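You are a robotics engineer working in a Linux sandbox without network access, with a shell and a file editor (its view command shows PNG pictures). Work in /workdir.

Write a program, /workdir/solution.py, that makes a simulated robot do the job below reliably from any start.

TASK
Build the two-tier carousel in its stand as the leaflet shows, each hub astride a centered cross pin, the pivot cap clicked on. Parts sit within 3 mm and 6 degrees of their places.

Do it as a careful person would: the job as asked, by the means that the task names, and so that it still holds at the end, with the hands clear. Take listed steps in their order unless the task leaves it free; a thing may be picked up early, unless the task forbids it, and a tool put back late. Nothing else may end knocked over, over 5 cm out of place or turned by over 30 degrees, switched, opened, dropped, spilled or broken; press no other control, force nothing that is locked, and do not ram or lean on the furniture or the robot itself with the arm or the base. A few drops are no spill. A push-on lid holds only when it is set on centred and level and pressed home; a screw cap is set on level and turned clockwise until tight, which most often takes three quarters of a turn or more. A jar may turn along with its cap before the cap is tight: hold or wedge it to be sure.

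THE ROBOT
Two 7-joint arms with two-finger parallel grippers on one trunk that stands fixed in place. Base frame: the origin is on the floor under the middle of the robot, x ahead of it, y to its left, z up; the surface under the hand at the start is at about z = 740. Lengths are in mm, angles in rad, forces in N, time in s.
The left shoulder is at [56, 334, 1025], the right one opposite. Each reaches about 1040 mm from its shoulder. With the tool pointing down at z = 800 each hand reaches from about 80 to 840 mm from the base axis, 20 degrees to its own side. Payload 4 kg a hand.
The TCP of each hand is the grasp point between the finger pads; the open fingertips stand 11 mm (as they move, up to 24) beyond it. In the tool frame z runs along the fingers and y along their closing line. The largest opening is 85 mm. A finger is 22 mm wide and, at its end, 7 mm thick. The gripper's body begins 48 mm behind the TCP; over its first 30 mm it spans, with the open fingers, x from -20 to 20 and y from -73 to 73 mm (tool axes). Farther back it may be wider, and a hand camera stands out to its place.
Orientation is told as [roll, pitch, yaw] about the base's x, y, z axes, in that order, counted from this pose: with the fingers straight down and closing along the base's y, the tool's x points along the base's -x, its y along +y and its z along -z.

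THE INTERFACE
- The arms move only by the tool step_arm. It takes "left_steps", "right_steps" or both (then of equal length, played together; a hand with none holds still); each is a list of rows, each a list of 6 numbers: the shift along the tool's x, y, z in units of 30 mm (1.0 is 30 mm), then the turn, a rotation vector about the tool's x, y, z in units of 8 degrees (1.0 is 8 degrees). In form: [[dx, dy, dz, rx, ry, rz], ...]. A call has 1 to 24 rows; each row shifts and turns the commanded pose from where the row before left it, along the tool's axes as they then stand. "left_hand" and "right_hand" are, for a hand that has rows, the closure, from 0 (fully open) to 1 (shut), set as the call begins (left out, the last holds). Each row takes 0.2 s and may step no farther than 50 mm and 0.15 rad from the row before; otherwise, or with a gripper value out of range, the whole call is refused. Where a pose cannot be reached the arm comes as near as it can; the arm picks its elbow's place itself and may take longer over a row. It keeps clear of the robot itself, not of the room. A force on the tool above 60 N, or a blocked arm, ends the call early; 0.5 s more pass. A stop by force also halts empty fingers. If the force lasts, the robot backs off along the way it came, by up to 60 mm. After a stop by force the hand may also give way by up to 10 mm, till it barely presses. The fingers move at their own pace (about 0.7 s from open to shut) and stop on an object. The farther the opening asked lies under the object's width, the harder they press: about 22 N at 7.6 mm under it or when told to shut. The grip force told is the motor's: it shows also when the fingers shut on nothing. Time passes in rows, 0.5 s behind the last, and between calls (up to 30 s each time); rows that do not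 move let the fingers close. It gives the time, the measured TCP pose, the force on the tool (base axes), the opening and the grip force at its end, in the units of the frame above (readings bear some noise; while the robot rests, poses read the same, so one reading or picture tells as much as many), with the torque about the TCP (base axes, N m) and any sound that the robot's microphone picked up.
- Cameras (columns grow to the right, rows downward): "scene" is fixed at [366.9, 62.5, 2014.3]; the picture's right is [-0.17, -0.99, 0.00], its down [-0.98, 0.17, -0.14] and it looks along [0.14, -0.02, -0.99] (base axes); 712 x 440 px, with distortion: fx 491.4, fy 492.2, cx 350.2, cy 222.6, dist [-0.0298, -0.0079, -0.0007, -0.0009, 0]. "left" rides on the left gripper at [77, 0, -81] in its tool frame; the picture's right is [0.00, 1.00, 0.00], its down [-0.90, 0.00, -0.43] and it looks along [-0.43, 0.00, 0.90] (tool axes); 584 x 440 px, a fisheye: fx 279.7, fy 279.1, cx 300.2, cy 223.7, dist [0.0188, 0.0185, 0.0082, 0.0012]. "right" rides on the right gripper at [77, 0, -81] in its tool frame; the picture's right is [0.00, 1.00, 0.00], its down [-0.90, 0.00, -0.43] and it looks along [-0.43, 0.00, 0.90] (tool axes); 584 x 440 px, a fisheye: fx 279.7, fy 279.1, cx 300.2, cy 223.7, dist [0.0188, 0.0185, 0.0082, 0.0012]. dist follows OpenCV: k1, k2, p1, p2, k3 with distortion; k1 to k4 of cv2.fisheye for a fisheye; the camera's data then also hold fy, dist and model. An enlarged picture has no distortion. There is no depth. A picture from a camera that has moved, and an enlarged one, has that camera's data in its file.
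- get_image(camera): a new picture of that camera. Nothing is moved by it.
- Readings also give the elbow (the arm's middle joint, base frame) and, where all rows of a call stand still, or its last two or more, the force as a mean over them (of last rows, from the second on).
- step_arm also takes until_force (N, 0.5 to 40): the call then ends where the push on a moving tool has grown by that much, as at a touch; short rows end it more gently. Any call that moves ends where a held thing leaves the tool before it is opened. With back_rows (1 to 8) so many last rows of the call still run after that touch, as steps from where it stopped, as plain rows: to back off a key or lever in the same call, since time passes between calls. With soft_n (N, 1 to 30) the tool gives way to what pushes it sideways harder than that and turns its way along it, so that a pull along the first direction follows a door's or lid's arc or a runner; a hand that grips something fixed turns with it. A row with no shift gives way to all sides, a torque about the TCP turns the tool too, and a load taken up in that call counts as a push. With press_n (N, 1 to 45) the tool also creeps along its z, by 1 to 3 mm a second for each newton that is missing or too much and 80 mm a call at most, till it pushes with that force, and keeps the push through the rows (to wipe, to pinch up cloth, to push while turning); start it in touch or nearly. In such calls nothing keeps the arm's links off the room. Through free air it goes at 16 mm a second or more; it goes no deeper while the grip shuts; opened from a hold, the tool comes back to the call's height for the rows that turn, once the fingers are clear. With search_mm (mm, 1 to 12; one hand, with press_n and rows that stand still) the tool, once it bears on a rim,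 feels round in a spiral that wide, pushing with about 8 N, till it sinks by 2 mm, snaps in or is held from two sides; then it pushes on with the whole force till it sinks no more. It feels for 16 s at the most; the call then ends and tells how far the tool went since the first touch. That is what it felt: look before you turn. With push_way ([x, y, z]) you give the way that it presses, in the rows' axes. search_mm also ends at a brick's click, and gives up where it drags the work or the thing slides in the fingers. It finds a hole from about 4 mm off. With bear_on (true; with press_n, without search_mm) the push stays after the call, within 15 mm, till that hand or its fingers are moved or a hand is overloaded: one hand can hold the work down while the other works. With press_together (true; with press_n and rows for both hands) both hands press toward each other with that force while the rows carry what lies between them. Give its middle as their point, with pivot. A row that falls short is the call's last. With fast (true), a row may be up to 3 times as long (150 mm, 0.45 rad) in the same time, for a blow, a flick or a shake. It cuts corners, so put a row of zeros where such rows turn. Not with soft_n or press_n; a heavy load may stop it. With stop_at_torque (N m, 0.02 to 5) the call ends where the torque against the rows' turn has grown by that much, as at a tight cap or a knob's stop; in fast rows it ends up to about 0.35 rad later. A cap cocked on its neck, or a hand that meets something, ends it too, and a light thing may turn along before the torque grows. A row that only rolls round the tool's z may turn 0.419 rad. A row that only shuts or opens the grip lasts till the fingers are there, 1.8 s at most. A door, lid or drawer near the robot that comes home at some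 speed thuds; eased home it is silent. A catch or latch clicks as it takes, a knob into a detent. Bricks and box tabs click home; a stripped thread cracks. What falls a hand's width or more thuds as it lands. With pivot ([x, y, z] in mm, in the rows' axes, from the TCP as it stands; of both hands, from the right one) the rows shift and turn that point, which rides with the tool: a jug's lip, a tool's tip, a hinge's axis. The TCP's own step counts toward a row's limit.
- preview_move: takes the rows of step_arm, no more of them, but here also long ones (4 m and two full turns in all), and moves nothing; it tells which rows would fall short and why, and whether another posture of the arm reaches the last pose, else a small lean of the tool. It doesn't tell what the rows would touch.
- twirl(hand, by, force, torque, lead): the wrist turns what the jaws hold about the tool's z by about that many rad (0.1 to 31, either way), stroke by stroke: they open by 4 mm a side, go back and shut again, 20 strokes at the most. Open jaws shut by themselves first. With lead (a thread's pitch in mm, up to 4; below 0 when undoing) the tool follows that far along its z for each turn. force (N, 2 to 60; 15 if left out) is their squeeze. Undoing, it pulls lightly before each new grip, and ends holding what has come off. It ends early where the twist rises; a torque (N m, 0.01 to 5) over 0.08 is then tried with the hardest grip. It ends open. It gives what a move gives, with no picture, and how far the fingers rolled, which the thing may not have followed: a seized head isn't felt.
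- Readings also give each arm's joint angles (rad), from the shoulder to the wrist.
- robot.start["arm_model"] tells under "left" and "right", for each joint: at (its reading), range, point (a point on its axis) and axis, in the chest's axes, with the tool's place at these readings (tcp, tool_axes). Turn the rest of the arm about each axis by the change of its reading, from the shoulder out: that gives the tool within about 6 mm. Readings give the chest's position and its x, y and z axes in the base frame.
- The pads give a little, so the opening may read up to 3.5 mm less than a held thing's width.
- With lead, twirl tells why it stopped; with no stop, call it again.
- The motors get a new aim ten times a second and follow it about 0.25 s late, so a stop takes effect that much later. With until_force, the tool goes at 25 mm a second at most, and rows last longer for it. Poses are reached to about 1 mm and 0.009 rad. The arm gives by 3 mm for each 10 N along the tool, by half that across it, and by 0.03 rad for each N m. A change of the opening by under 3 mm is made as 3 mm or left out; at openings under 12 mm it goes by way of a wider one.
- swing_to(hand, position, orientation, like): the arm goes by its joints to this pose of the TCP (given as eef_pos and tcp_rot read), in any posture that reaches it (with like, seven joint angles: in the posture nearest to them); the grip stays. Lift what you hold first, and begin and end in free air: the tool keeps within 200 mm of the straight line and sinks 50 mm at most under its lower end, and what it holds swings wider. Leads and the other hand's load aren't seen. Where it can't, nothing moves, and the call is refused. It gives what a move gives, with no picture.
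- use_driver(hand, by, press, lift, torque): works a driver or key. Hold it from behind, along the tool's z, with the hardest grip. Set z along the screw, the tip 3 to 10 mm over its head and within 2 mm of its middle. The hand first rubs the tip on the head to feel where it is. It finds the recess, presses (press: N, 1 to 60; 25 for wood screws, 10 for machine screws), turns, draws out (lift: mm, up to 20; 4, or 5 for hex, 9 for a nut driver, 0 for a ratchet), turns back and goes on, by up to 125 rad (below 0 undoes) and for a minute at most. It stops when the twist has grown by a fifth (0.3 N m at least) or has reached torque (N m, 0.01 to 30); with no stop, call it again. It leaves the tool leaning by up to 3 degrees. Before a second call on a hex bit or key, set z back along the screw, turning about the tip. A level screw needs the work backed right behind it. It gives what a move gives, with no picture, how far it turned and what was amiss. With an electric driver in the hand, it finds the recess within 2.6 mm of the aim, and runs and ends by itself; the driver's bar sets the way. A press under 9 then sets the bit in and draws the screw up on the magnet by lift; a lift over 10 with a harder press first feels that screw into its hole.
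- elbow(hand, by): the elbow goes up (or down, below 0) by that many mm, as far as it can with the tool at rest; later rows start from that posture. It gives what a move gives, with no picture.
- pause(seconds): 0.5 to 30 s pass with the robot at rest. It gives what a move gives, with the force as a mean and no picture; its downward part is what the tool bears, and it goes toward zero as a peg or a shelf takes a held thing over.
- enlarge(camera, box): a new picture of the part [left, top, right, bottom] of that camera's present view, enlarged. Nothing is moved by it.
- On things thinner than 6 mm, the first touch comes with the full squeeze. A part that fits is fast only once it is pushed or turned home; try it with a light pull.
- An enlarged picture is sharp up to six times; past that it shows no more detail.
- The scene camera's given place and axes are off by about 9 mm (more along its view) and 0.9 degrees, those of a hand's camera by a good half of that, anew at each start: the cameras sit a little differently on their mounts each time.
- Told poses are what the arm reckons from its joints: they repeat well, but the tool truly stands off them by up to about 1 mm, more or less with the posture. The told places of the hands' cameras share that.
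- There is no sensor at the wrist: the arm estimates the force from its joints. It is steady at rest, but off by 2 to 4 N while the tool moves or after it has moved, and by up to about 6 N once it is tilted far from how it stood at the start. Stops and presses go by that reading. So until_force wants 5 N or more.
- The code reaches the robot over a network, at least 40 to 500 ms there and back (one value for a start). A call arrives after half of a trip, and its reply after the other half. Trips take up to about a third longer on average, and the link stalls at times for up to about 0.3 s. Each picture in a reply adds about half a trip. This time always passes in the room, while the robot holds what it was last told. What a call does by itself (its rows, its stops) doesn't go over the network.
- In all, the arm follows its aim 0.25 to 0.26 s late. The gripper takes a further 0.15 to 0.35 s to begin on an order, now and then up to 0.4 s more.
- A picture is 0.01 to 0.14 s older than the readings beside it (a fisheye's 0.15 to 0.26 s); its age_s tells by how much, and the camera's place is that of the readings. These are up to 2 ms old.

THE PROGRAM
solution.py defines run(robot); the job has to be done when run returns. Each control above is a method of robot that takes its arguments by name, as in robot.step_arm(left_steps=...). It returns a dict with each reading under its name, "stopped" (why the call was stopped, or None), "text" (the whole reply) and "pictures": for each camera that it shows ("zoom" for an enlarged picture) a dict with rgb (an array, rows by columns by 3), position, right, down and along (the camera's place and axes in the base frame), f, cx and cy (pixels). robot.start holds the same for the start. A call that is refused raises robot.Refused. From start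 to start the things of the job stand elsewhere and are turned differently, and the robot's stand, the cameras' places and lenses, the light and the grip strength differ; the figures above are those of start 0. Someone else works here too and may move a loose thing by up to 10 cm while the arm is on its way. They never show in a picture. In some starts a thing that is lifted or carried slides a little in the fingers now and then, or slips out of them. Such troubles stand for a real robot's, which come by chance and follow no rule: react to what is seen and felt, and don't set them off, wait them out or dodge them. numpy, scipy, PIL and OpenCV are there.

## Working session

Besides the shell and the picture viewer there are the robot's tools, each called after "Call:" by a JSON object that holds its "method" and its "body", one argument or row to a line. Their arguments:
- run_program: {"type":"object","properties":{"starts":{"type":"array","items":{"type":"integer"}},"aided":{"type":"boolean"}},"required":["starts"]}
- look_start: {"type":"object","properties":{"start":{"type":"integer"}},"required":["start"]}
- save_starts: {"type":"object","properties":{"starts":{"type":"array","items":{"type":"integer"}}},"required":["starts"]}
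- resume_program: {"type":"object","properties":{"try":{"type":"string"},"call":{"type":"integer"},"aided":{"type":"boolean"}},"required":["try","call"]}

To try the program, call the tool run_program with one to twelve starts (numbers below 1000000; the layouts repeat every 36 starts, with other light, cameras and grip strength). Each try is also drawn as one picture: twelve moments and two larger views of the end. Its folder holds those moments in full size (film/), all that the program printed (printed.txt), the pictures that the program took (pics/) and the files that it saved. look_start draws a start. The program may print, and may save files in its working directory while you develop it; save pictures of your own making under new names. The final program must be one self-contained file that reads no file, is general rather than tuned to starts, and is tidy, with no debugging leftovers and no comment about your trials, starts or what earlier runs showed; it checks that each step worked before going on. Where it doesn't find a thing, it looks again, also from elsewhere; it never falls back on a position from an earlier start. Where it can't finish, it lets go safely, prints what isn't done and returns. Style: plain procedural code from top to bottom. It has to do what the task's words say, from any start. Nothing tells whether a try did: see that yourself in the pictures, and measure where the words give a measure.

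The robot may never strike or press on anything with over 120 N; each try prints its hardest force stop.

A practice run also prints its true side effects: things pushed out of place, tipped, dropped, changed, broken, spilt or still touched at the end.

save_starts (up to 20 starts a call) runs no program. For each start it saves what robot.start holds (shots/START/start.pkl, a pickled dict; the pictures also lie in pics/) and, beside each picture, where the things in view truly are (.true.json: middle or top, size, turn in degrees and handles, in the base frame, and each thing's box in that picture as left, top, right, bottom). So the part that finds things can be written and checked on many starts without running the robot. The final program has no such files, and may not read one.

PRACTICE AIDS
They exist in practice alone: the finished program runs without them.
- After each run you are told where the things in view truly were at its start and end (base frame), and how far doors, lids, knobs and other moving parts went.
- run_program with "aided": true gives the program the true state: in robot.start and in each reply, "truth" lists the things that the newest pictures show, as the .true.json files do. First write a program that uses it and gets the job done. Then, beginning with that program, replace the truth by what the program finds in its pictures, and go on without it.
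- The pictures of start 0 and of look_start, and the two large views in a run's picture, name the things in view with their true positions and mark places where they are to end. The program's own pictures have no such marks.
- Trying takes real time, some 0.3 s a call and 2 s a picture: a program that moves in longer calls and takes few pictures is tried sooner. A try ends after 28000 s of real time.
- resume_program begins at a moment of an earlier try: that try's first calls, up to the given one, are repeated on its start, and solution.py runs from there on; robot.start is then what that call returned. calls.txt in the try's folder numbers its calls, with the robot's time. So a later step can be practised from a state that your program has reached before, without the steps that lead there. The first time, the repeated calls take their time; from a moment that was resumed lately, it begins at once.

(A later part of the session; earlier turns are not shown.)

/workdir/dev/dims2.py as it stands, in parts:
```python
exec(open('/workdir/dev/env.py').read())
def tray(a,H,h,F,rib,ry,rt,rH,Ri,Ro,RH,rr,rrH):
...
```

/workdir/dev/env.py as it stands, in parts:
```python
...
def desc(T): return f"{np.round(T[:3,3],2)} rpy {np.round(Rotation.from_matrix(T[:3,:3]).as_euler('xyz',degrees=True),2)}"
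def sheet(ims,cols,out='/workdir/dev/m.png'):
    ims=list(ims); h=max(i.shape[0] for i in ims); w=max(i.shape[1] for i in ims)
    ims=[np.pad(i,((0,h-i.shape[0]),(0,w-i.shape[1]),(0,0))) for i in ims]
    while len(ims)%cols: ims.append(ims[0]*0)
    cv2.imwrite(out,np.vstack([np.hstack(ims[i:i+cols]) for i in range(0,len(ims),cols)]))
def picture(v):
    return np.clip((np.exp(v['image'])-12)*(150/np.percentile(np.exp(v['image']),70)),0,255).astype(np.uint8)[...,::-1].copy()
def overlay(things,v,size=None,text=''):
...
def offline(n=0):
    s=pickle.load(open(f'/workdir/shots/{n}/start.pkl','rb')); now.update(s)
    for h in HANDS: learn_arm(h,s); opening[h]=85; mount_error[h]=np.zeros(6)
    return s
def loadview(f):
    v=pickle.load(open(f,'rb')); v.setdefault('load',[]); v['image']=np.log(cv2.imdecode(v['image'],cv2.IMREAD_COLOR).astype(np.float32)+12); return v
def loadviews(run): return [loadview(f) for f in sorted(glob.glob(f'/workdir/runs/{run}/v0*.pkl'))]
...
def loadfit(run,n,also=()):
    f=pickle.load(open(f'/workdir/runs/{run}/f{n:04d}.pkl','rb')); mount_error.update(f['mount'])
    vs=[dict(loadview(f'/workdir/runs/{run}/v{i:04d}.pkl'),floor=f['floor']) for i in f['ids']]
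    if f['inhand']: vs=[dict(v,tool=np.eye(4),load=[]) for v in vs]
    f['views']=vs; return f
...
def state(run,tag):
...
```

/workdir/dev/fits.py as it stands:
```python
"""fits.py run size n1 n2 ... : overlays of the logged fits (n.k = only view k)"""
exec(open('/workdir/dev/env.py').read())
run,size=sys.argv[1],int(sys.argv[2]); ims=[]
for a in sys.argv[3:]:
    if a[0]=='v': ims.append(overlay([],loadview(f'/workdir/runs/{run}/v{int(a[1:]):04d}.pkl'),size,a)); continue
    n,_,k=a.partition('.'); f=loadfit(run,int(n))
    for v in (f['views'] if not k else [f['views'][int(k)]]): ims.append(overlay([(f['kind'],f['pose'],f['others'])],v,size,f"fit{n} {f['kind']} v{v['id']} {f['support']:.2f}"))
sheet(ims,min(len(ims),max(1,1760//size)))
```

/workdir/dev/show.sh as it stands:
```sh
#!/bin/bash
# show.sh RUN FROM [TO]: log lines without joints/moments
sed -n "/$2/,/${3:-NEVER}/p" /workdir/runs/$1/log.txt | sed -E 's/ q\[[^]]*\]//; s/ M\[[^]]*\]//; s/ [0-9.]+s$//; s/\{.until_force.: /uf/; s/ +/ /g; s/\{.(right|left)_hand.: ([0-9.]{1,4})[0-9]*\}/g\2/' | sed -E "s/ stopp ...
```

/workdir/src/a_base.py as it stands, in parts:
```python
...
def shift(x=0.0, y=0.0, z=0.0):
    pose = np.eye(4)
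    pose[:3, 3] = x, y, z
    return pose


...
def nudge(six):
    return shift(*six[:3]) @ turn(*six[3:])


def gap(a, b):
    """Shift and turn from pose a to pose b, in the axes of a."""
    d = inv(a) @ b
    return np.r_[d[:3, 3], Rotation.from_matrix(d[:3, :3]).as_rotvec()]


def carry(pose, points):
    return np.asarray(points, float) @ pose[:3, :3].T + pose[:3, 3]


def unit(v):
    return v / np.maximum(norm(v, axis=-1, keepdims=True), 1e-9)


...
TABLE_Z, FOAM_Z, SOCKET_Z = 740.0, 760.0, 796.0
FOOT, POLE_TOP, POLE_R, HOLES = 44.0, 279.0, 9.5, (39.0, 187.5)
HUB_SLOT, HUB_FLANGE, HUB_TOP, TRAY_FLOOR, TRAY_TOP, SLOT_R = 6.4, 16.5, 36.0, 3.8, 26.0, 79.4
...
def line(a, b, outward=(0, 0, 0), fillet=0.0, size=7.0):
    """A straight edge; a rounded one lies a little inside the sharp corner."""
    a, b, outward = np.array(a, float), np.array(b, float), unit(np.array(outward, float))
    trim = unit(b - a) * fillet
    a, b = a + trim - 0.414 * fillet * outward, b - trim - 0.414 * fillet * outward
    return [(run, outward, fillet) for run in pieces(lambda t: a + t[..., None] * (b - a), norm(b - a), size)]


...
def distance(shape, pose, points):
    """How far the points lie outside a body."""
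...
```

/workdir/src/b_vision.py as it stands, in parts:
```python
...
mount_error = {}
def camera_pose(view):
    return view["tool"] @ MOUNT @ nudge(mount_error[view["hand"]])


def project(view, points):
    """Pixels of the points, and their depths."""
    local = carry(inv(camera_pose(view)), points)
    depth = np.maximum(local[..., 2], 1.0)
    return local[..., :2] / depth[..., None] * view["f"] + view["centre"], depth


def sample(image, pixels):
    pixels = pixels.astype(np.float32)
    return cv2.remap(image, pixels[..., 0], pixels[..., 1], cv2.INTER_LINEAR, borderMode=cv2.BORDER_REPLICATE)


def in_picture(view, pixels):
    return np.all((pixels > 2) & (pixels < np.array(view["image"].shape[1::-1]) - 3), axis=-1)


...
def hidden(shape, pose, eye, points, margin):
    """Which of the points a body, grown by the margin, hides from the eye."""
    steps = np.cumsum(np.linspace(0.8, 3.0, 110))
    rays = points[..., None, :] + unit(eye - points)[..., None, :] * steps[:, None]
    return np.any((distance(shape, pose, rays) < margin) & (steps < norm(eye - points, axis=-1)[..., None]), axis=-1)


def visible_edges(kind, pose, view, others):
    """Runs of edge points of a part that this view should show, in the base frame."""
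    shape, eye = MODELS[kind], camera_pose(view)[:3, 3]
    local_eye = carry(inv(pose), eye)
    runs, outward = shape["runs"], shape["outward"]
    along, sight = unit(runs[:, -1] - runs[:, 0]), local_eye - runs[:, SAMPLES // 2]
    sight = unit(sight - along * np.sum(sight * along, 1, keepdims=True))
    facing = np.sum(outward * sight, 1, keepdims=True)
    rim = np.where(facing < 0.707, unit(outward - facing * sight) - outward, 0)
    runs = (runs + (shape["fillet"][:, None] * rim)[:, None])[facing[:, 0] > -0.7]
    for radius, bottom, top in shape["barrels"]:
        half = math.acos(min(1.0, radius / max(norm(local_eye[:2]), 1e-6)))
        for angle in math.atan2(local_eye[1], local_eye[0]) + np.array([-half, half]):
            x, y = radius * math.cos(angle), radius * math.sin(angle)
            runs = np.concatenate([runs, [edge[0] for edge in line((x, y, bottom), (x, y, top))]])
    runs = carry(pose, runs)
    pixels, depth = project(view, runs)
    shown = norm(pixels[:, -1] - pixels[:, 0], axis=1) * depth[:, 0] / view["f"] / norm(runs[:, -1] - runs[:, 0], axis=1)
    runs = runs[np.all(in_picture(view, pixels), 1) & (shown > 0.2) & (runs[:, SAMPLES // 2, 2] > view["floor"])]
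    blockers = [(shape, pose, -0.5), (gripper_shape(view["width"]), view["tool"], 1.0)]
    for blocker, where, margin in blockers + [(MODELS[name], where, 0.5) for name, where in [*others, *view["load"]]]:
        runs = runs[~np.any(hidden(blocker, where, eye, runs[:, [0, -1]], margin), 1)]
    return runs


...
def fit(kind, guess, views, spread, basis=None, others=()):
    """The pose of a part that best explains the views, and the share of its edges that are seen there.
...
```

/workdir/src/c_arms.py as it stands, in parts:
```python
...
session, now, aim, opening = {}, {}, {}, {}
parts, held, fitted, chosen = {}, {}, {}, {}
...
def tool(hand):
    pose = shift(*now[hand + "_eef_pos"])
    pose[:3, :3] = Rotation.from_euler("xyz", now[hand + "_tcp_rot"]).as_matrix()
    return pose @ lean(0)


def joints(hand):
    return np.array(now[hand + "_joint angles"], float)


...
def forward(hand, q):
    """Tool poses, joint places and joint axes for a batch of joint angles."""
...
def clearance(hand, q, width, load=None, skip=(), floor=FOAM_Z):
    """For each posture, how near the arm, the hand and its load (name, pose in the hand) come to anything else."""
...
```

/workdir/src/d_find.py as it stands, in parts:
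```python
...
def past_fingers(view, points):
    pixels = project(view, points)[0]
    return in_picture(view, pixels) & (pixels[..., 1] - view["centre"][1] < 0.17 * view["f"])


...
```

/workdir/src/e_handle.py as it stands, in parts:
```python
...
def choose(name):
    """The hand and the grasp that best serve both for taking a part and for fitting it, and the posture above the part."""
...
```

View /workdir/dev/m.png

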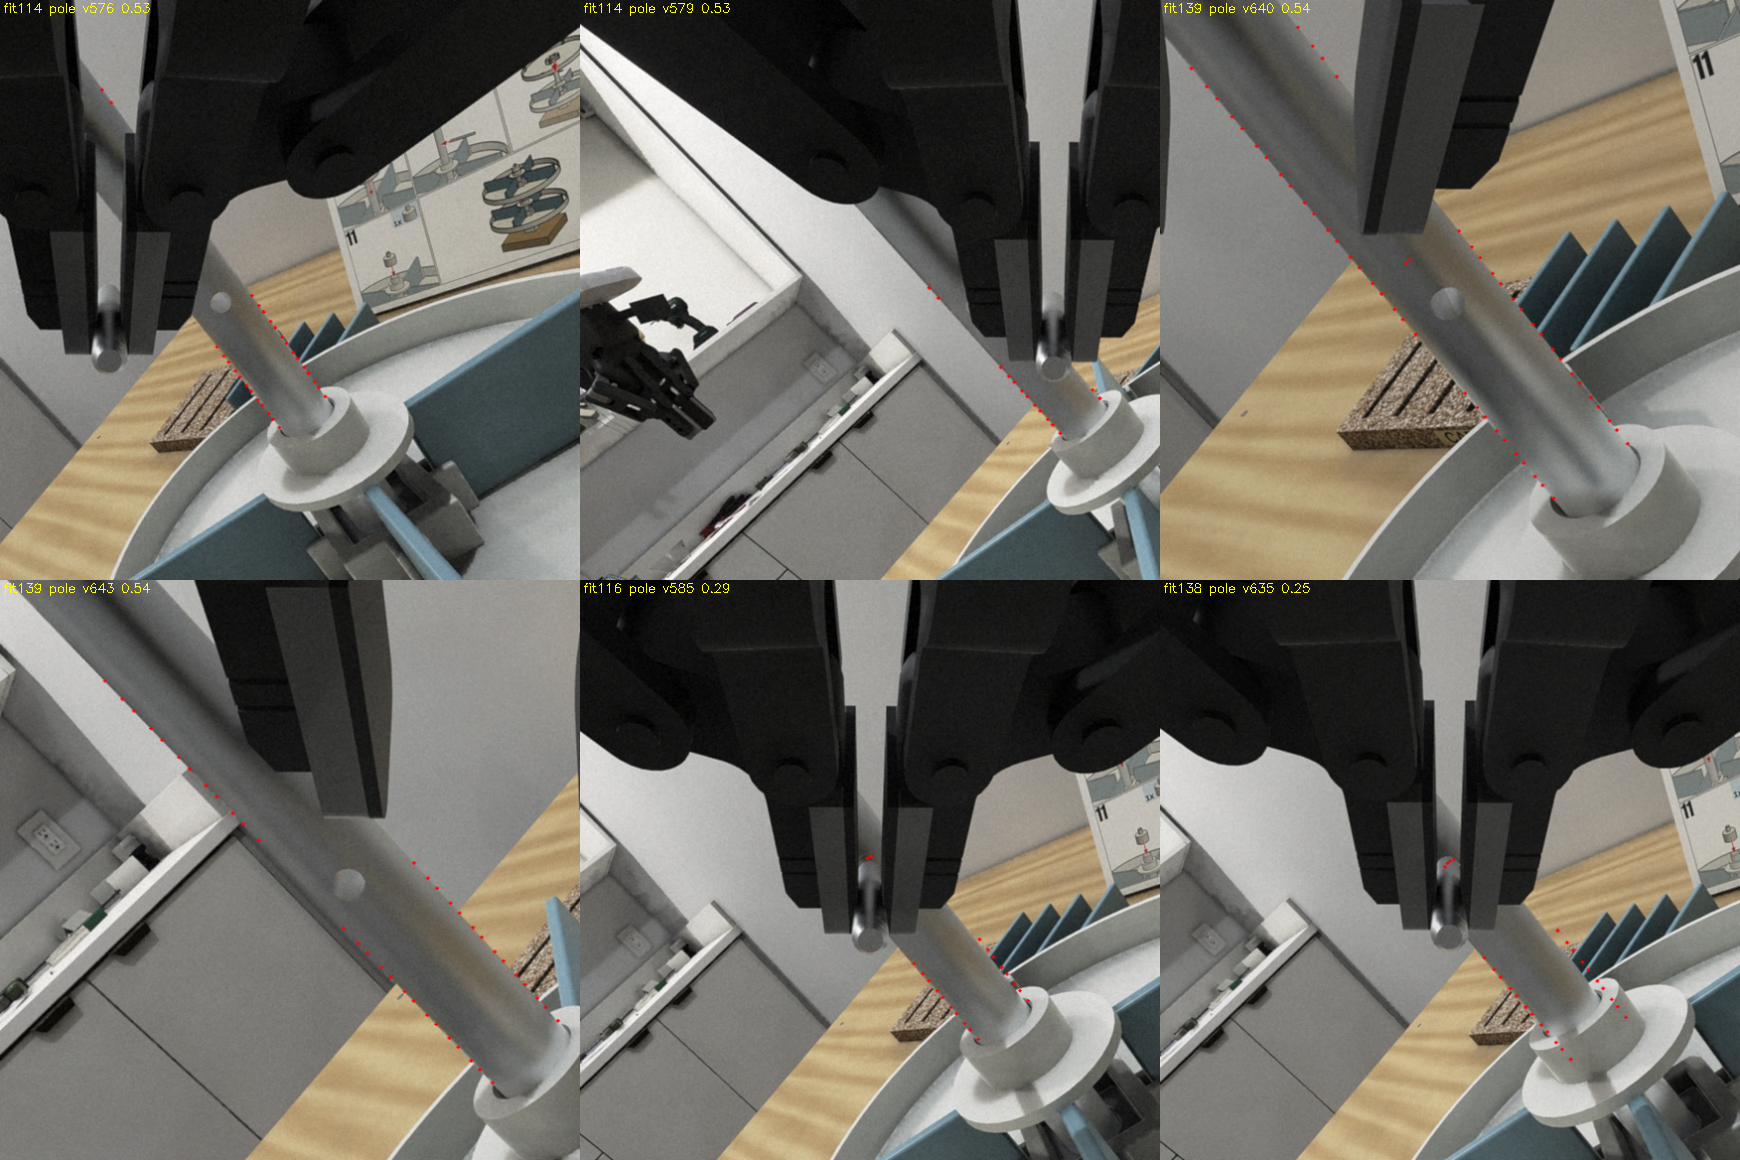

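```bash
cd /workdir; cat > dev/t1.py <<'EOF'
exec(open('/workdir/dev/env.py').read())
import glob
# unwrap the pole's side facing camera as a strip along z for each view
def strip(v,pose):
    eye=carry(inv(pose),camera_pose(v)[:3,3]); 
    side=np.sign(eye[0])
    z=np.arange(-50,290,0.25); y=np.arange(-12,12,0.25)
    Z,Y=np.meshgrid(z,y); X=side*np.sqrt(np.maximum(9.5**2-Y**2,0))
    P=carry(pose,np.dstack([X,Y,Z]))
    px=project(v,P)[0]
    im=sample(picture(v),px); im[~in_picture(v,px)]=0
    for t in range(-50,290,10):
        cv2.line(im,(int((t+50)*4),0),(int((t+50)*4),8),(0,0,255),1)
        cv2.putText(im,str(t),(int((t+50)*4)-8,20),0,0.33,(0,255,255),1)
    return im
ims=[]
f=loadfit('015_start2',139)
for v in f['views']: ims.append(strip(v,f['pose']))
for run in ['015_start0','015_start2','015_start8','015_start11','013_start19','013_start8']:
    state(run,'survey')
    vs=[v for v in loadviews(run)[:45] ]
    p=parts['pole']; pt=carry(p,(0,0,180))
    def sc(v):
        px,d=project(v,pt)
        return v['f']/d*past_fingers(v,pt)
    v=max(vs,key=sc); print(run,v.get('id'),sc(v))
    ims.append(strip(v,p))
sheet(ims,1)
EOF
python3 dev/t1.py; cat shots/2/*true.json 2>/dev/null | head -5; ls shots/2 pics | head -20
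```

```text
015_start0 63 3.465628897419791
015_start2 63 3.913273333632553
015_start8 63 3.7226110030763264
015_start11 63 3.2643443364974343
013_start19 61 3.836347618526286
013_start8 127 3.7557815987948184
pics:

shots/2:
pics
start.pkl
```

View /workdir/dev/m.png

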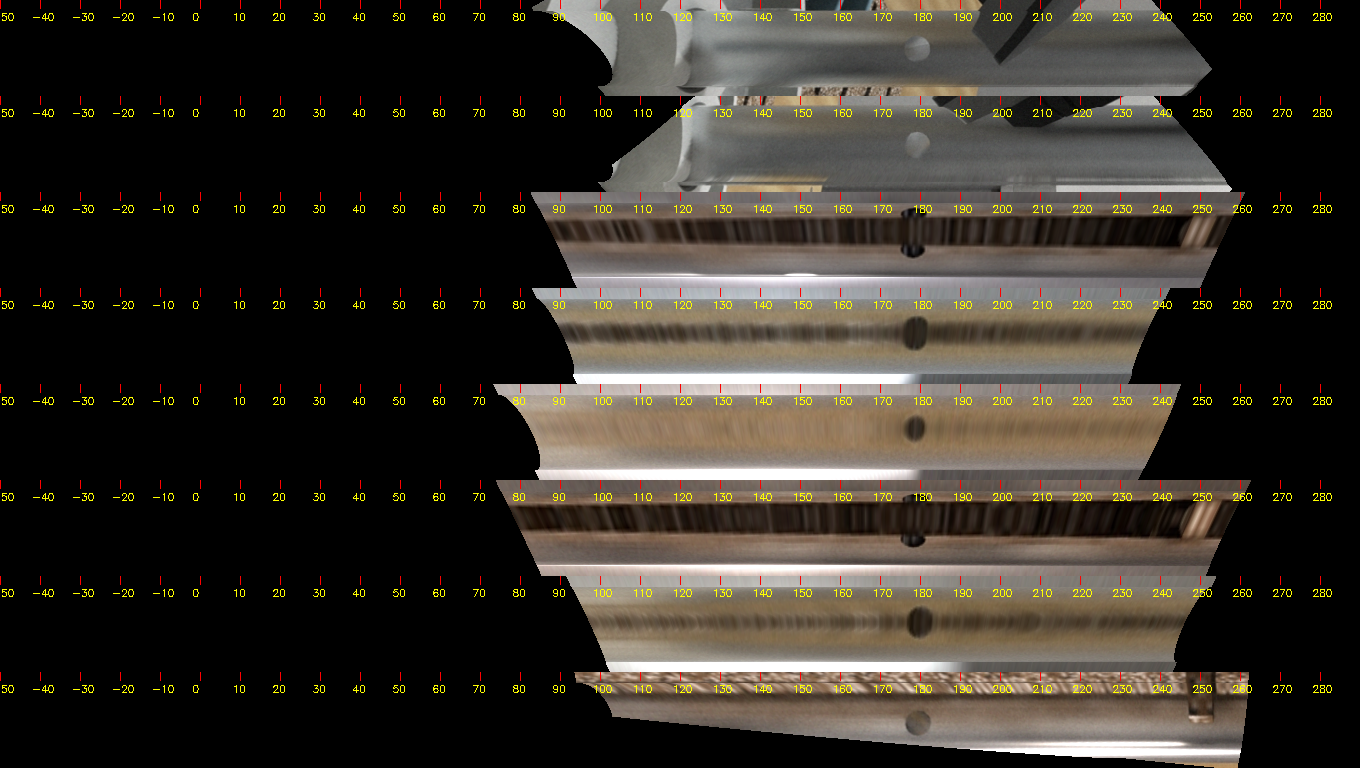

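```bash
cd /workdir; sed -i 's/(39.0, 187.5)/(39.0, 179.0)/' src/a_base.py; dev/show.sh 015_start0 "SNAPSHOT pole_held" | head -50; echo; dev/show.sh 015_start11 "===== hub 1"; grep -A22 "survey took" runs/015_start11/log.txt | grep -e hub -e collar -e pole
```

```text
SNAPSHOT pole_held call 113
 #114 t208 swing r n0 p[733.7, -235.5, 976.4] F[0.2, 1.0, -3.6] w18.7 
 #115 t212 swing r n0 p[517.1, 42.9, 981.7] F[0.9, -1.6, -3.8] w18.7 
 #116 t214 step_ r n2 p[512.6, 72.5, 982.1] F[1.3, -3.2, -3.7] w18.7 
 #119 t217 step_ r n3 p[520.8, 13.1, 982.2] F[-0.2, -2.4, -2.8] w18.7 
 fit3 pole INHAND v[121] s=0.64 d=[ 0.01 0.18 -0.31 -0.11 0.42 0.79] [76.68 0. 93.83] rpy [-136.82 -15.64 105.86]
 fit4 socket v[118, 121] s=0.58 d=[ 0.01 -0.44 0.13 -0.01 -0.02 -0.13] [529.77 44.97 795.86] rpy [-0. -0.03 74.92]
 #122 t220 step_ r n2 p[517.1, 43.0, 972.2] F[1.3, -1.9, -3.2] w18.7 
 #123 t221 step_ r n1 p[517.0, 43.0, 962.6] F[1.5, -2.9, -3.6] w18.7 
 #125 t225 step_ r n7 uf7} p[517.4, 42.6, 955.5] F[1.1, -2.7, -3.3] w18.7 
 fit5 pole INHAND v[127] s=0.67 d=[ 0.08 0.05 0.09 0.08 -0.05 -0.15] [76.5 0.2 93.88] rpy [-136.88 -15.67 106.04]
 fit6 socket v[127] s=0.49 d=[ 0.09 0.3 -0.04 -0. -0. -0.12] [529.5 45.14 795.82] rpy [-0. -0.03 74.8 ]
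 #128 t229 step_ r n7 uf10} p[516.9, 43.3, 923.7] F[3.1, 0.0, -0.5] w18.7 
 #129 t231 step_ r n4 uf7} p[517.3, 43.1, 919.3] F[1.7, 0.5, 2.0] w18.7 
 fit7 pole INHAND v[131] s=0.71 d=[ 0.06 -0.13 -0.03 -0.17 0.11 -0.02] [76.63 -0.25 93.8 ] rpy [-136.81 -15.83 105.92]
 fit8 socket v[131] s=0.49 d=[ 0.16 0.14 -0.03 -0. -0. -0.1 ] [529.41 45.33 795.79] rpy [-0. -0.03 74.7 ]
TROUBLE the pole does not go home
SNAPSHOT trouble call 131

===== hub 1
 #211 t335 step_ r n1 g0.41 p[472.5, -80.7, 880.4] F[0.0, 0.8, 0.3] w49.9 
 #212 t338 swing r n0 p[705.8, -208.7, 857.2] F[-0.9, 1.9, -2.4] w49.9 
 #213 t340 step_ r n2 p[675.4, -207.8, 857.1] F[-0.9, 3.3, -0.7] w49.9 
 #216 t343 step_ r n3 p[735.6, -208.9, 857.6] F[0.1, 2.6, -0.4] w49.9 
 fit27 hub v[215, 218] s=0.63 d=[ 0.24 1.22 -0.46 0.03 -0.01 -0.11] [ 706.33 -199.65 759.16] rpy [ 0.09 -0.02 -1.42]
 #219 t346 step_ r n2 p[706.2, -207.4, 846.6] F[1.8, 0.5, 0.1] w49.9 
 #220 t348 step_ r n9 uf8} p[707.1, -206.7, 807.5] F[-0.7, 0.5, 3.5] w49.9 
 #221 t349 step_ r n1 p[707.9, -206.5, 807.0] F[-1.4, 0.4, 6.3] w50.3 
 #223 t352 step_ r n1 p[707.9, -206.4, 806.5] F[1.1, 1.4, 11.0] w50.7 
 #225 t354 step_ r n1 p[707.8, -206.6, 806.5] F[0.3, 1.8, 15.8] w50.7 
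 fit28 hub v[227] s=0.32 d=[-1.99 0.99 3. -0.02 -0.05 -0.03] [ 704.36 -198.67 762.15] rpy [ 0.07 -0.07 -1.45]
 #228 t357 step_ r n1 g0.76 p[708.2, -206.8, 808.9] F[-0.4, 1.0, 19.1] w20.7 
TROUBLE the fingers missed the hub 1
SNAPSHOT trouble call 228
    pole [ 791.02 -203.15  781.35] rpy [89.96  0.   -1.8 ]
    hub 1 [ 706.09 -200.88  759.62] rpy [ 0.06 -0.01 -1.3 ]
    hub 2 [ 704.2  -273.72  759.78] rpy [-0.04 -0.04 -1.33]
    collar 1 [ 702.11 -347.61  760.16] rpy [  0.02   0.02 137.51]
    collar 2 [ 700.3  -420.48  760.05] rpy [-0.02 -0.01 45.84]
===== pole
```

```bash
cd /workdir; python3 dev/fits.py 015_start11 580 27 28; ls runs/015_start11 | grep -v -e '^[vf]0'; cat runs/015_start11/printed.txt
```

```text
calls.txt
film
film.png
log.txt
pics
printed.txt
s_pin1.pkl
s_pin1_held.pkl
s_pole.pkl
s_pole_held.pkl
s_survey.pkl
s_trouble.pkl
solution.py
hub 1 the fingers missed the hub 1
```

View /workdir/dev/m.png

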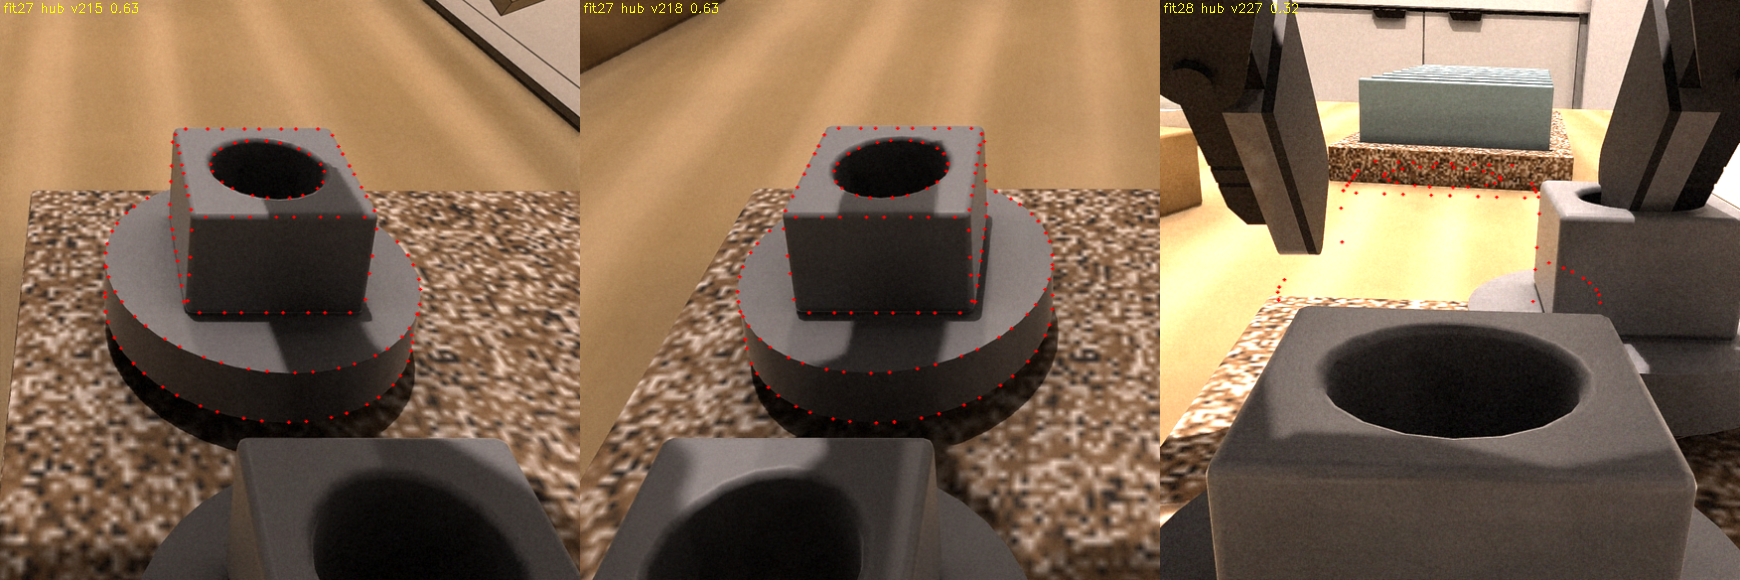

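```bash
cd /workdir; tail -8 runs/015_start8/log.txt | cut -c1-220; cat > dev/t1.py <<'EOF'
exec(open('/workdir/dev/env.py').read())
offline(8); state('015_start8','trouble')
for n,p in parts.items(): print(n,desc(p))
hand,grasp,q=choose('partition 1')
print(hand,q,joints(hand),opening)
ends=np.array([joints(hand),q])
print(clearance(hand,ends,opening[hand]), desc(tool(hand)), desc(forward(hand,q)[0][0]))
print(desc(tool('right')))
EOF
python3 dev/t1.py
```

```text
   fit51 pole v[317, 320] s=0.59 d=[-0.64 -0.05 -0.   -0.02 -0.07  0.  ] [ 333.41 -160.06  796.06] rpy [-0.02 -0.04  5.19] 0.2s
   fit52 tray v[317, 320] s=0.54 d=[ 0.25  0.19  0.16  0.08 -0.1  -0.09] [ 333.87 -160.21  848.06] rpy [-0.16 -0.01  4.86] 0.5s
RESULT tray 1 [ 0.33 -0.34  0.54 -0.14  0.02 -0.06]
SNAPSHOT tray1 call 321
===== partition 1
  #322 t474 step_ l n1 {'left_hand': 0.7529411764705882} p[297.1, -163.0, 911.2] F[-0.5, -1.3, -4.4] M[0.38, -0.2, 0.22] w20.7 q[1.53 0.7  0.04 1.57 0.83 1.06 1.06]  
TROUBLE there is no free way for the left arm
SNAPSHOT trouble call 322
tray 2 [ 353.78 -419.84  738.88] rpy [  0.02   0.12 177.1 ]
socket [ 333.37 -159.79  795.74] rpy [-0.02  0.04 94.97]
partition 1 [621.05 286.16 770.95] rpy [ -0.01   0.01 177.97]
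partition 2 [619.78 250.18 771.  ] rpy [-0.01  0.01 -1.76]
partition 3 [618.56 214.24 770.98] rpy [  0.01  -0.01 178.14]
partition 4 [618.18 178.09 770.97] rpy [ -0.03   0.   177.9 ]
partition 5 [617.26 142.35 770.97] rpy [  0.01  -0.01 178.12]
partition 6 [615.31 106.37 770.93] rpy [  0.     0.01 178.07]
partition 7 [613.99  70.34 770.89] rpy [-0.01 -0.01 -1.93]
partition 8 [613.17  34.34 770.86] rpy [-0.01 -0.03 -1.82]
hub 2 [ 573.35 -394.52  759.86] rpy [-0.03  0.06 -2.18]
collar 1 [ 571.04 -468.35  760.15] rpy [ -0.01   0.02 137.51]
collar 2 [ 568.79 -541.28  760.19] rpy [-0.01  0.   45.84]
pin 2 [ 581.39 -616.59  775.03] rpy [ 90.04   0.   178.1 ]
cap [ 645.76 -640.6   760.04] rpy [ 0.    0.   34.38]
pole [ 333.41 -160.06  796.06] rpy [-0.02 -0.04  5.19]
pin 1 [ 332.9  -159.75  834.56] rpy [ 89.71 -40.21  95.8 ]
hub 1 [ 333.57 -160.02  831.02] rpy [-0.42 -0.15  4.92]
tray 1 [ 333.87 -160.21  848.06] rpy [-0.16 -0.01  4.86]
left [ 0.08  0.77  0.01  1.34 -0.01  1.03 -0.04] [1.53 0.7  0.04 1.57 0.83 1.06 1.06] {'right': 22.0, 'left': 21.0}
[ 5.9  35.42] [ 296.97 -163.06  911.62] rpy [ 179.9    41.94 -175.15] [621.05 286.15 855.25] rpy [-179.99   -0.01   -2.03]
[ 300. -520. 1080.] rpy [180.   0.  -0.]
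```

```bash
cd /workdir; dev/show.sh 015_start2 "===== partition 3" "===== partition 4" | head -60
```

```text
===== partition 3
 #427 t610 swing l n0 p[439.1, -3.5, 1003.1] F[0.4, -0.7, -1.7] w20.8 
 #428 t614 swing l n0 p[614.9, 264.1, 855.2] F[0.2, -1.3, -1.0] w20.8 
 #429 t615 step_ l n2 p[615.4, 234.0, 855.6] F[-0.1, 0.4, -2.2] w20.8 
 #432 t618 step_ l n3 p[614.6, 294.1, 855.5] F[-0.5, -0.7, -1.6] w20.8 
 fit81 partition v[431, 434] s=0.57 d=[-0.56 0.19 -0.26 -0.2 0.27 -0.27] [614.37 264.15 770.66] rpy [-0.21 0.28 -0.21]
 #435 t621 step_ l n2 p[614.5, 263.9, 844.9] F[0.2, 0.2, -1.0] w20.8 
 #436 t623 step_ l n9 uf8} p[614.4, 264.0, 802.5] F[0.4, -0.6, -2.1] w20.8 
 #437 t624 step_ l n1 p[614.2, 263.8, 799.9] F[0.2, -0.4, -2.6] w20.8 
 fit82 partition v[439] s=0.51 d=[ 0.08 -0.1 -0.03 0. 0. 0.08] [614.44 264.05 770.63] rpy [-0.21 0.28 -0.13]
 #440 t627 step_ l n1 g1.0 p[614.3, 263.8, 799.9] F[0.2, -0.3, -2.6] w4.8 
 #441 t629 step_ l n7 uf15} p[614.2, 264.2, 825.2] F[0.0, 0.0, -2.1] w4.8 
 #442 t631 step_ l n4 p[614.3, 263.9, 879.9] F[-1.4, -0.9, -2.3] w4.8 
SNAPSHOT partition3_held call 442
 #443 t633 swing l n0 p[589.9, 195.4, 951.8] F[-1.2, 0.8, -2.3] w4.8 
 #444 t635 swing l n0 p[426.7, -148.1, 947.3] F[0.6, 1.0, -1.5] w4.8 
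 #445 t636 step_ l n2 p[406.4, -170.5, 946.9] F[0.1, -0.2, -1.5] w4.8 
 #448 t639 step_ l n3 p[445.0, -125.4, 947.9] F[-0.4, -0.8, -2.1] w4.8 
 fit83 partition INHAND v[450] s=0.68 d=[-0.1 0.08 -0.28 -0. -0.14 -0.04] [ 0.35 0.08 29.45] rpy [-180. -0.14 0.04]
 fit84 tray v[447, 450] s=0.33 d=[-0.03 -0.55 -0.34 -0.25 -0.11 0.1 ] [364.92 -94.67 846.2 ] rpy [ -1.05 -0.05 -130.62]
 #451 t642 step_ l n2 p[426.6, -147.4, 936.8] F[0.5, -0.3, -2.0] w4.8 
 #452 t643 step_ l n1 p[426.5, -146.6, 928.5] F[-0.4, 0.1, -2.6] w4.8 
 #454 t646 step_ l n7 uf7} p[425.9, -147.1, 919.7] F[0.3, -0.6, -2.4] w4.8 
 fit85 partition INHAND v[456] s=0.76 d=[ 1.07 0.02 -0.48 -0.04 0.05 0. ] [-0.71 0.09 29.93] rpy [-179.96 -0.09 0.04]
 fit86 tray v[456] s=0.39 d=[-0.25 0.3 0.05 -0.02 0.06 -0.11] [365.31 -94.67 846.25] rpy [ -1.07 0.01 -130.73]
 #457 t649 step_ l n2 uf10} p[427.1, -147.7, 910.5] F[0.7, -1.2, -2.3] w4.8 
 #458 t651 step_ l n4 uf7} p[426.7, -147.7, 904.4] F[0.1, -0.9, -2.0] w4.8 
 fit87 partition INHAND v[460] s=0.67 d=[-0.27 -0.27 -3.74 0.09 -0.43 -0.19] [-0.56 -0.16 33.66] rpy [179.96 -0.52 0.23]
 fit88 tray v[460] s=0.38 d=[ 0.11 0.13 0.29 0.11 -0.05 0.05] [365.34 -94.85 846.54] rpy [ -0.96 -0.04 -130.68]
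 #461 t654 step_ l n1 g0.75 p[426.8, -147.8, 904.8] F[0.0, -0.9, -1.6] w20.8 
 #462 t655 step_ l n2 p[427.3, -148.6, 954.7] F[0.1, -0.4, -1.6] w20.8 
 #463 t656 step_ l n2 p[408.3, -171.1, 954.0] F[0.2, 0.1, -1.4] w20.8 
 #466 t659 step_ l n3 p[446.5, -125.3, 954.4] F[0.3, -0.2, -0.8] w20.8 
 #469 t661 step_ l n2 p[428.0, -148.4, 955.3] F[0.5, 0.5, -1.9] w20.8 
 fit89 tray v[465, 468] s=0.41 d=[ 0.19 0.02 0.1 -0. -0.15 0.11] [365.23 -95.01 846.64] rpy [ -0.96 -0.19 -130.57]
 fit90 partition v[465, 468] s=0.52 d=[ 0.77 -0.01 0.17 0.06 0.1 -0.24] [ 426.72 -147.5 871.5 ] rpy [ -0.26 1.6 -41.08]
RESULT partition 3 [ 1.01 0.03 -2.59 -0.06 0.64 -0.51]
SNAPSHOT partition3 call 469
===== partition 4
```

```bash
cd /workdir; python3 dev/fits.py 015_start2 580 87 90 85 84; cat > dev/t1.py <<'EOF'
exec(open('/workdir/dev/env.py').read())
f=loadfit('015_start2',90)
for dz in (0,2,4,6):
    p,s=fit('partition',shift(z=dz)@f['guess'],f['views'],f['spread'],f['basis'],f['others']); print(dz,desc(p),round(s,2))
f=loadfit('015_start2',87)
for dz in (-2,0,2,4,6):
    p,s=fit('partition',shift(z=dz)@f['guess'],f['views'],f['spread'],f['basis'],f['others']); print(dz,desc(p),round(s,2))
EOF
python3 dev/t1.py
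```

```text
0 [ 426.72 -147.5   871.5 ] rpy [ -0.26   1.6  -41.08] 0.52
2 [ 426.76 -147.53  873.54] rpy [ -0.08   1.7  -40.66] 0.56
4 [ 427.19 -147.75  874.83] rpy [ -0.44   1.63 -40.6 ] 0.58
6 [ 427.12 -147.74  875.45] rpy [ -0.46   1.86 -40.58] 0.54
-2 [-0.81  0.05 28.18] rpy [-179.97   -0.41    0.06] 0.53
0 [-0.83  0.01 29.96] rpy [-179.97   -0.16    0.08] 0.53
2 [-0.57 -0.03 32.17] rpy [-179.96   -0.03    0.06] 0.53
4 [-0.66 -0.03 34.15] rpy [-179.97   -0.25    0.03] 0.58
6 [-0.84 -0.08 35.83] rpy [-179.96   -0.23    0.02] 0.61
```

View /workdir/dev/m.png

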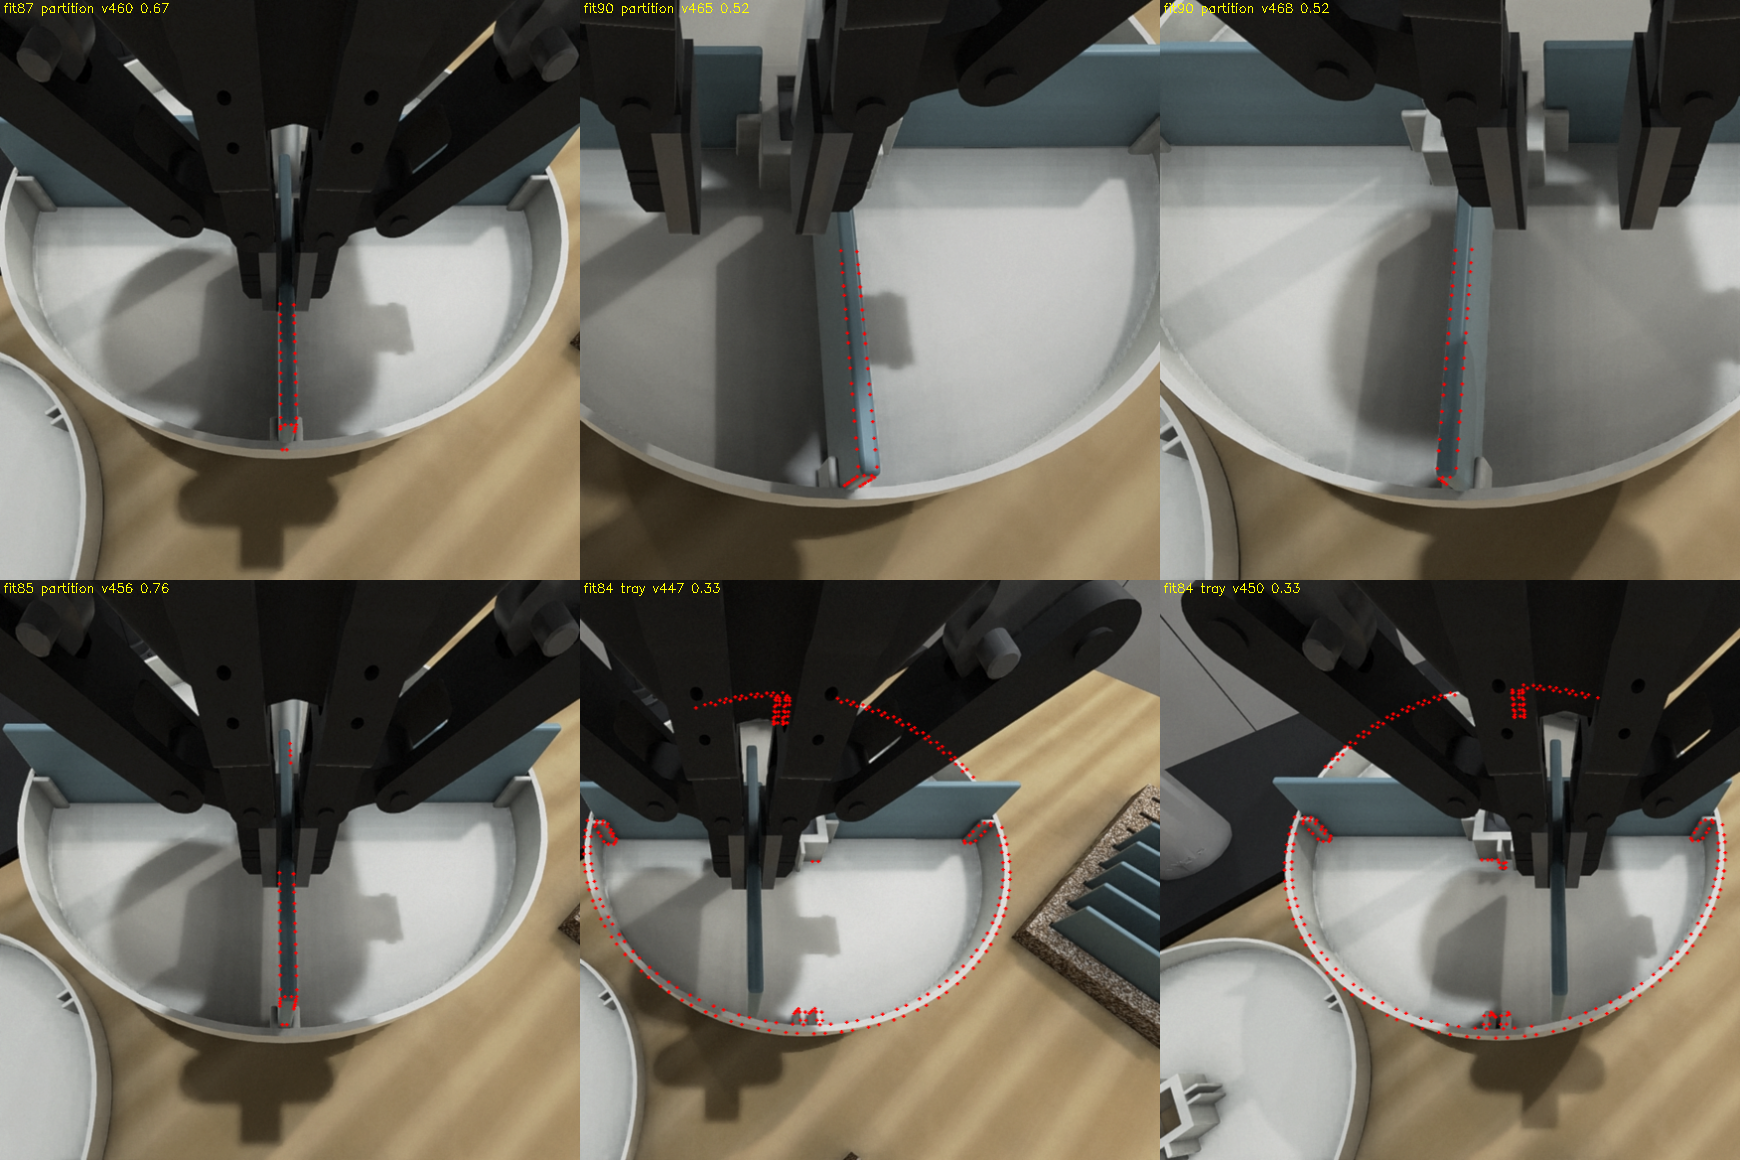

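```bash
cd /workdir; python3 - <<'EOF'
import re
p='src/b_vision.py'; s=open(p).read()
s=s.replace('''    steps = np.cumsum(np.linspace(0.8, 3.0, 110))
    rays = points[..., None, :] + unit(eye - points)[..., None, :] * steps[:, None]
    return np.any((distance(shape, pose, rays) < margin) & (steps < norm(eye - points, axis=-1)[..., None]), axis=-1)''','''    rays = points[..., None, :] + (eye - points)[..., None, :] * np.linspace(0.07, 0.92, 90)[:, None] ** 2
    return np.any(distance(shape, pose, rays) < margin, axis=-1)''')
s=s.replace('view["tool"], 1.0)]','view["tool"], 0.6)]')
open(p,'w').write(s)
EOF
cat > dev/t1.py <<'EOF'
exec(open('/workdir/dev/env.py').read())
run='015_start2'
rng=np.random.default_rng(0)
ims=[]
for n in range(50,105):
    f=loadfit(run,n)
    if f['kind']!='partition' or not f['inhand']: continue
    v=f['views'][0]; real=loadview(f'/workdir/runs/{run}/v{v["id"]:04d}.pkl')['tool']
    state(run,'partition1'); 
    mount_error.update(f['mount'])
    others=list(f['others'])+[('tray',inv(real)@parts['tray 1'])]
    out=[]
    for d in [(0,0,0),(0,3,0),(2,0,0),(0,0,0.04),(0,-4,-0.03)]:
        g=f['basis']@nudge((d[0],0,d[1],0,d[2],0))@inv(f['basis'])@f['guess']
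        p,s=fit('partition',g,[v],np.multiply(f['spread'],4),f['basis'],others)
        e=gap(f['basis'],p@inv(f['guess'])@f['basis']); out.append(f"{e[0]:5.1f}{e[2]:5.1f}{e[4]*57.3:5.1f} {s:.2f}")
    p,s=fit('partition',f['guess'],[v],f['spread'],f['basis'],others);e=gap(f['basis'],p@inv(f['guess'])@f['basis'])
    print(n,f"{e[0]:5.1f}{e[2]:5.1f}{e[4]*57.3:5.1f} {s:.2f} ||",' |'.join(out))
    if len(ims)<3: ims.append(overlay([('partition',p,others)],v,None,str(n)))
sheet(ims,3)
EOF
python3 dev/t1.py
```

```text
63  -0.2 -0.1  0.2 0.64 ||   2.0  1.4  0.7 0.69 |  1.6  2.9  0.5 0.67 |  2.8  0.5 -0.6 0.77 |  1.0  0.5  3.2 0.60 | -0.5 -2.5 -0.7 0.72
65  -0.1 -0.1 -0.0 0.52 ||  -0.1 -0.5  0.0 0.54 | -0.4  1.3 -0.3 0.69 |  0.7 -1.3 -1.5 0.70 | -0.5 -0.9  1.2 0.55 |  0.7 -1.5 -1.6 0.51
67   0.0  0.1 -0.0 0.60 ||   0.4  2.2  0.5 0.67 |  0.2  3.8  0.1 0.67 |  0.4  0.3 -1.0 0.65 |  0.1  1.4  1.8 0.65 |  0.5 -0.4 -1.0 0.62
73  -0.3 -0.2  0.0 0.73 ||  -0.1  2.0  1.9 0.74 | -0.3  3.4  1.8 0.73 | -0.1 -0.3  1.0 0.74 | -0.1  2.0  2.1 0.73 | -0.4 -1.6  0.3 0.70
75  -0.1 -0.1 -0.1 0.66 ||   0.6  2.1  1.2 0.65 |  0.6  3.9  0.2 0.62 |  1.2  0.7  0.5 0.63 |  0.3  1.3  2.3 0.64 |  0.3 -0.7 -1.4 0.71
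77  -0.0 -0.1 -0.0 0.52 ||   1.2  0.8  0.8 0.58 | -0.1  6.2  1.2 0.60 |  1.6  1.0  0.0 0.52 |  0.8 -0.1  2.4 0.56 |  1.4 -4.3 -1.6 0.64
83  -0.1 -0.3 -0.1 0.65 ||  -0.3 -1.4  0.5 0.69 | -0.6  0.6  0.3 0.69 |  0.0 -2.8  0.6 0.70 | -0.1 -2.0  0.7 0.67 | -0.0 -3.1  0.6 0.72
85  -0.1 -0.2 -0.1 0.67 ||   1.0 -0.0 -0.0 0.71 |  0.7  1.7 -0.2 0.71 |  1.3 -1.2  0.2 0.68 |  0.2 -0.1  2.2 0.61 |  0.6 -2.1 -1.2 0.71
87   0.1 -0.0 -0.1 0.53 ||  -0.1 -3.1 -1.1 0.67 | -1.0  5.3 -0.1 0.63 |  0.5 -4.2 -2.0 0.73 | -2.2  1.9  1.7 0.62 |  0.4 -4.7 -2.0 0.72
93  -0.1 -0.4 -0.2 0.78 ||  -0.3 -0.1 -0.5 0.79 | -0.6  0.8 -0.7 0.79 |  0.8 -1.1  1.2 0.79 |  0.3  0.1  1.2 0.78 |  0.0 -0.8 -0.5 0.78
95  -0.1 -0.1 -0.1 0.72 ||  -0.3  0.4 -0.1 0.73 | -0.0  2.7  0.2 0.73 |  0.6 -0.4 -0.9 0.72 |  0.0  0.1  2.2 0.75 | -0.1  0.1 -0.4 0.58
97  -0.1  0.2 -0.0 0.66 ||   0.1  2.1  0.8 0.70 | -0.1  3.0  0.4 0.70 |  1.0  1.0  0.4 0.67 |  0.1  0.5  2.0 0.66 |  0.1  0.4 -0.6 0.68
```

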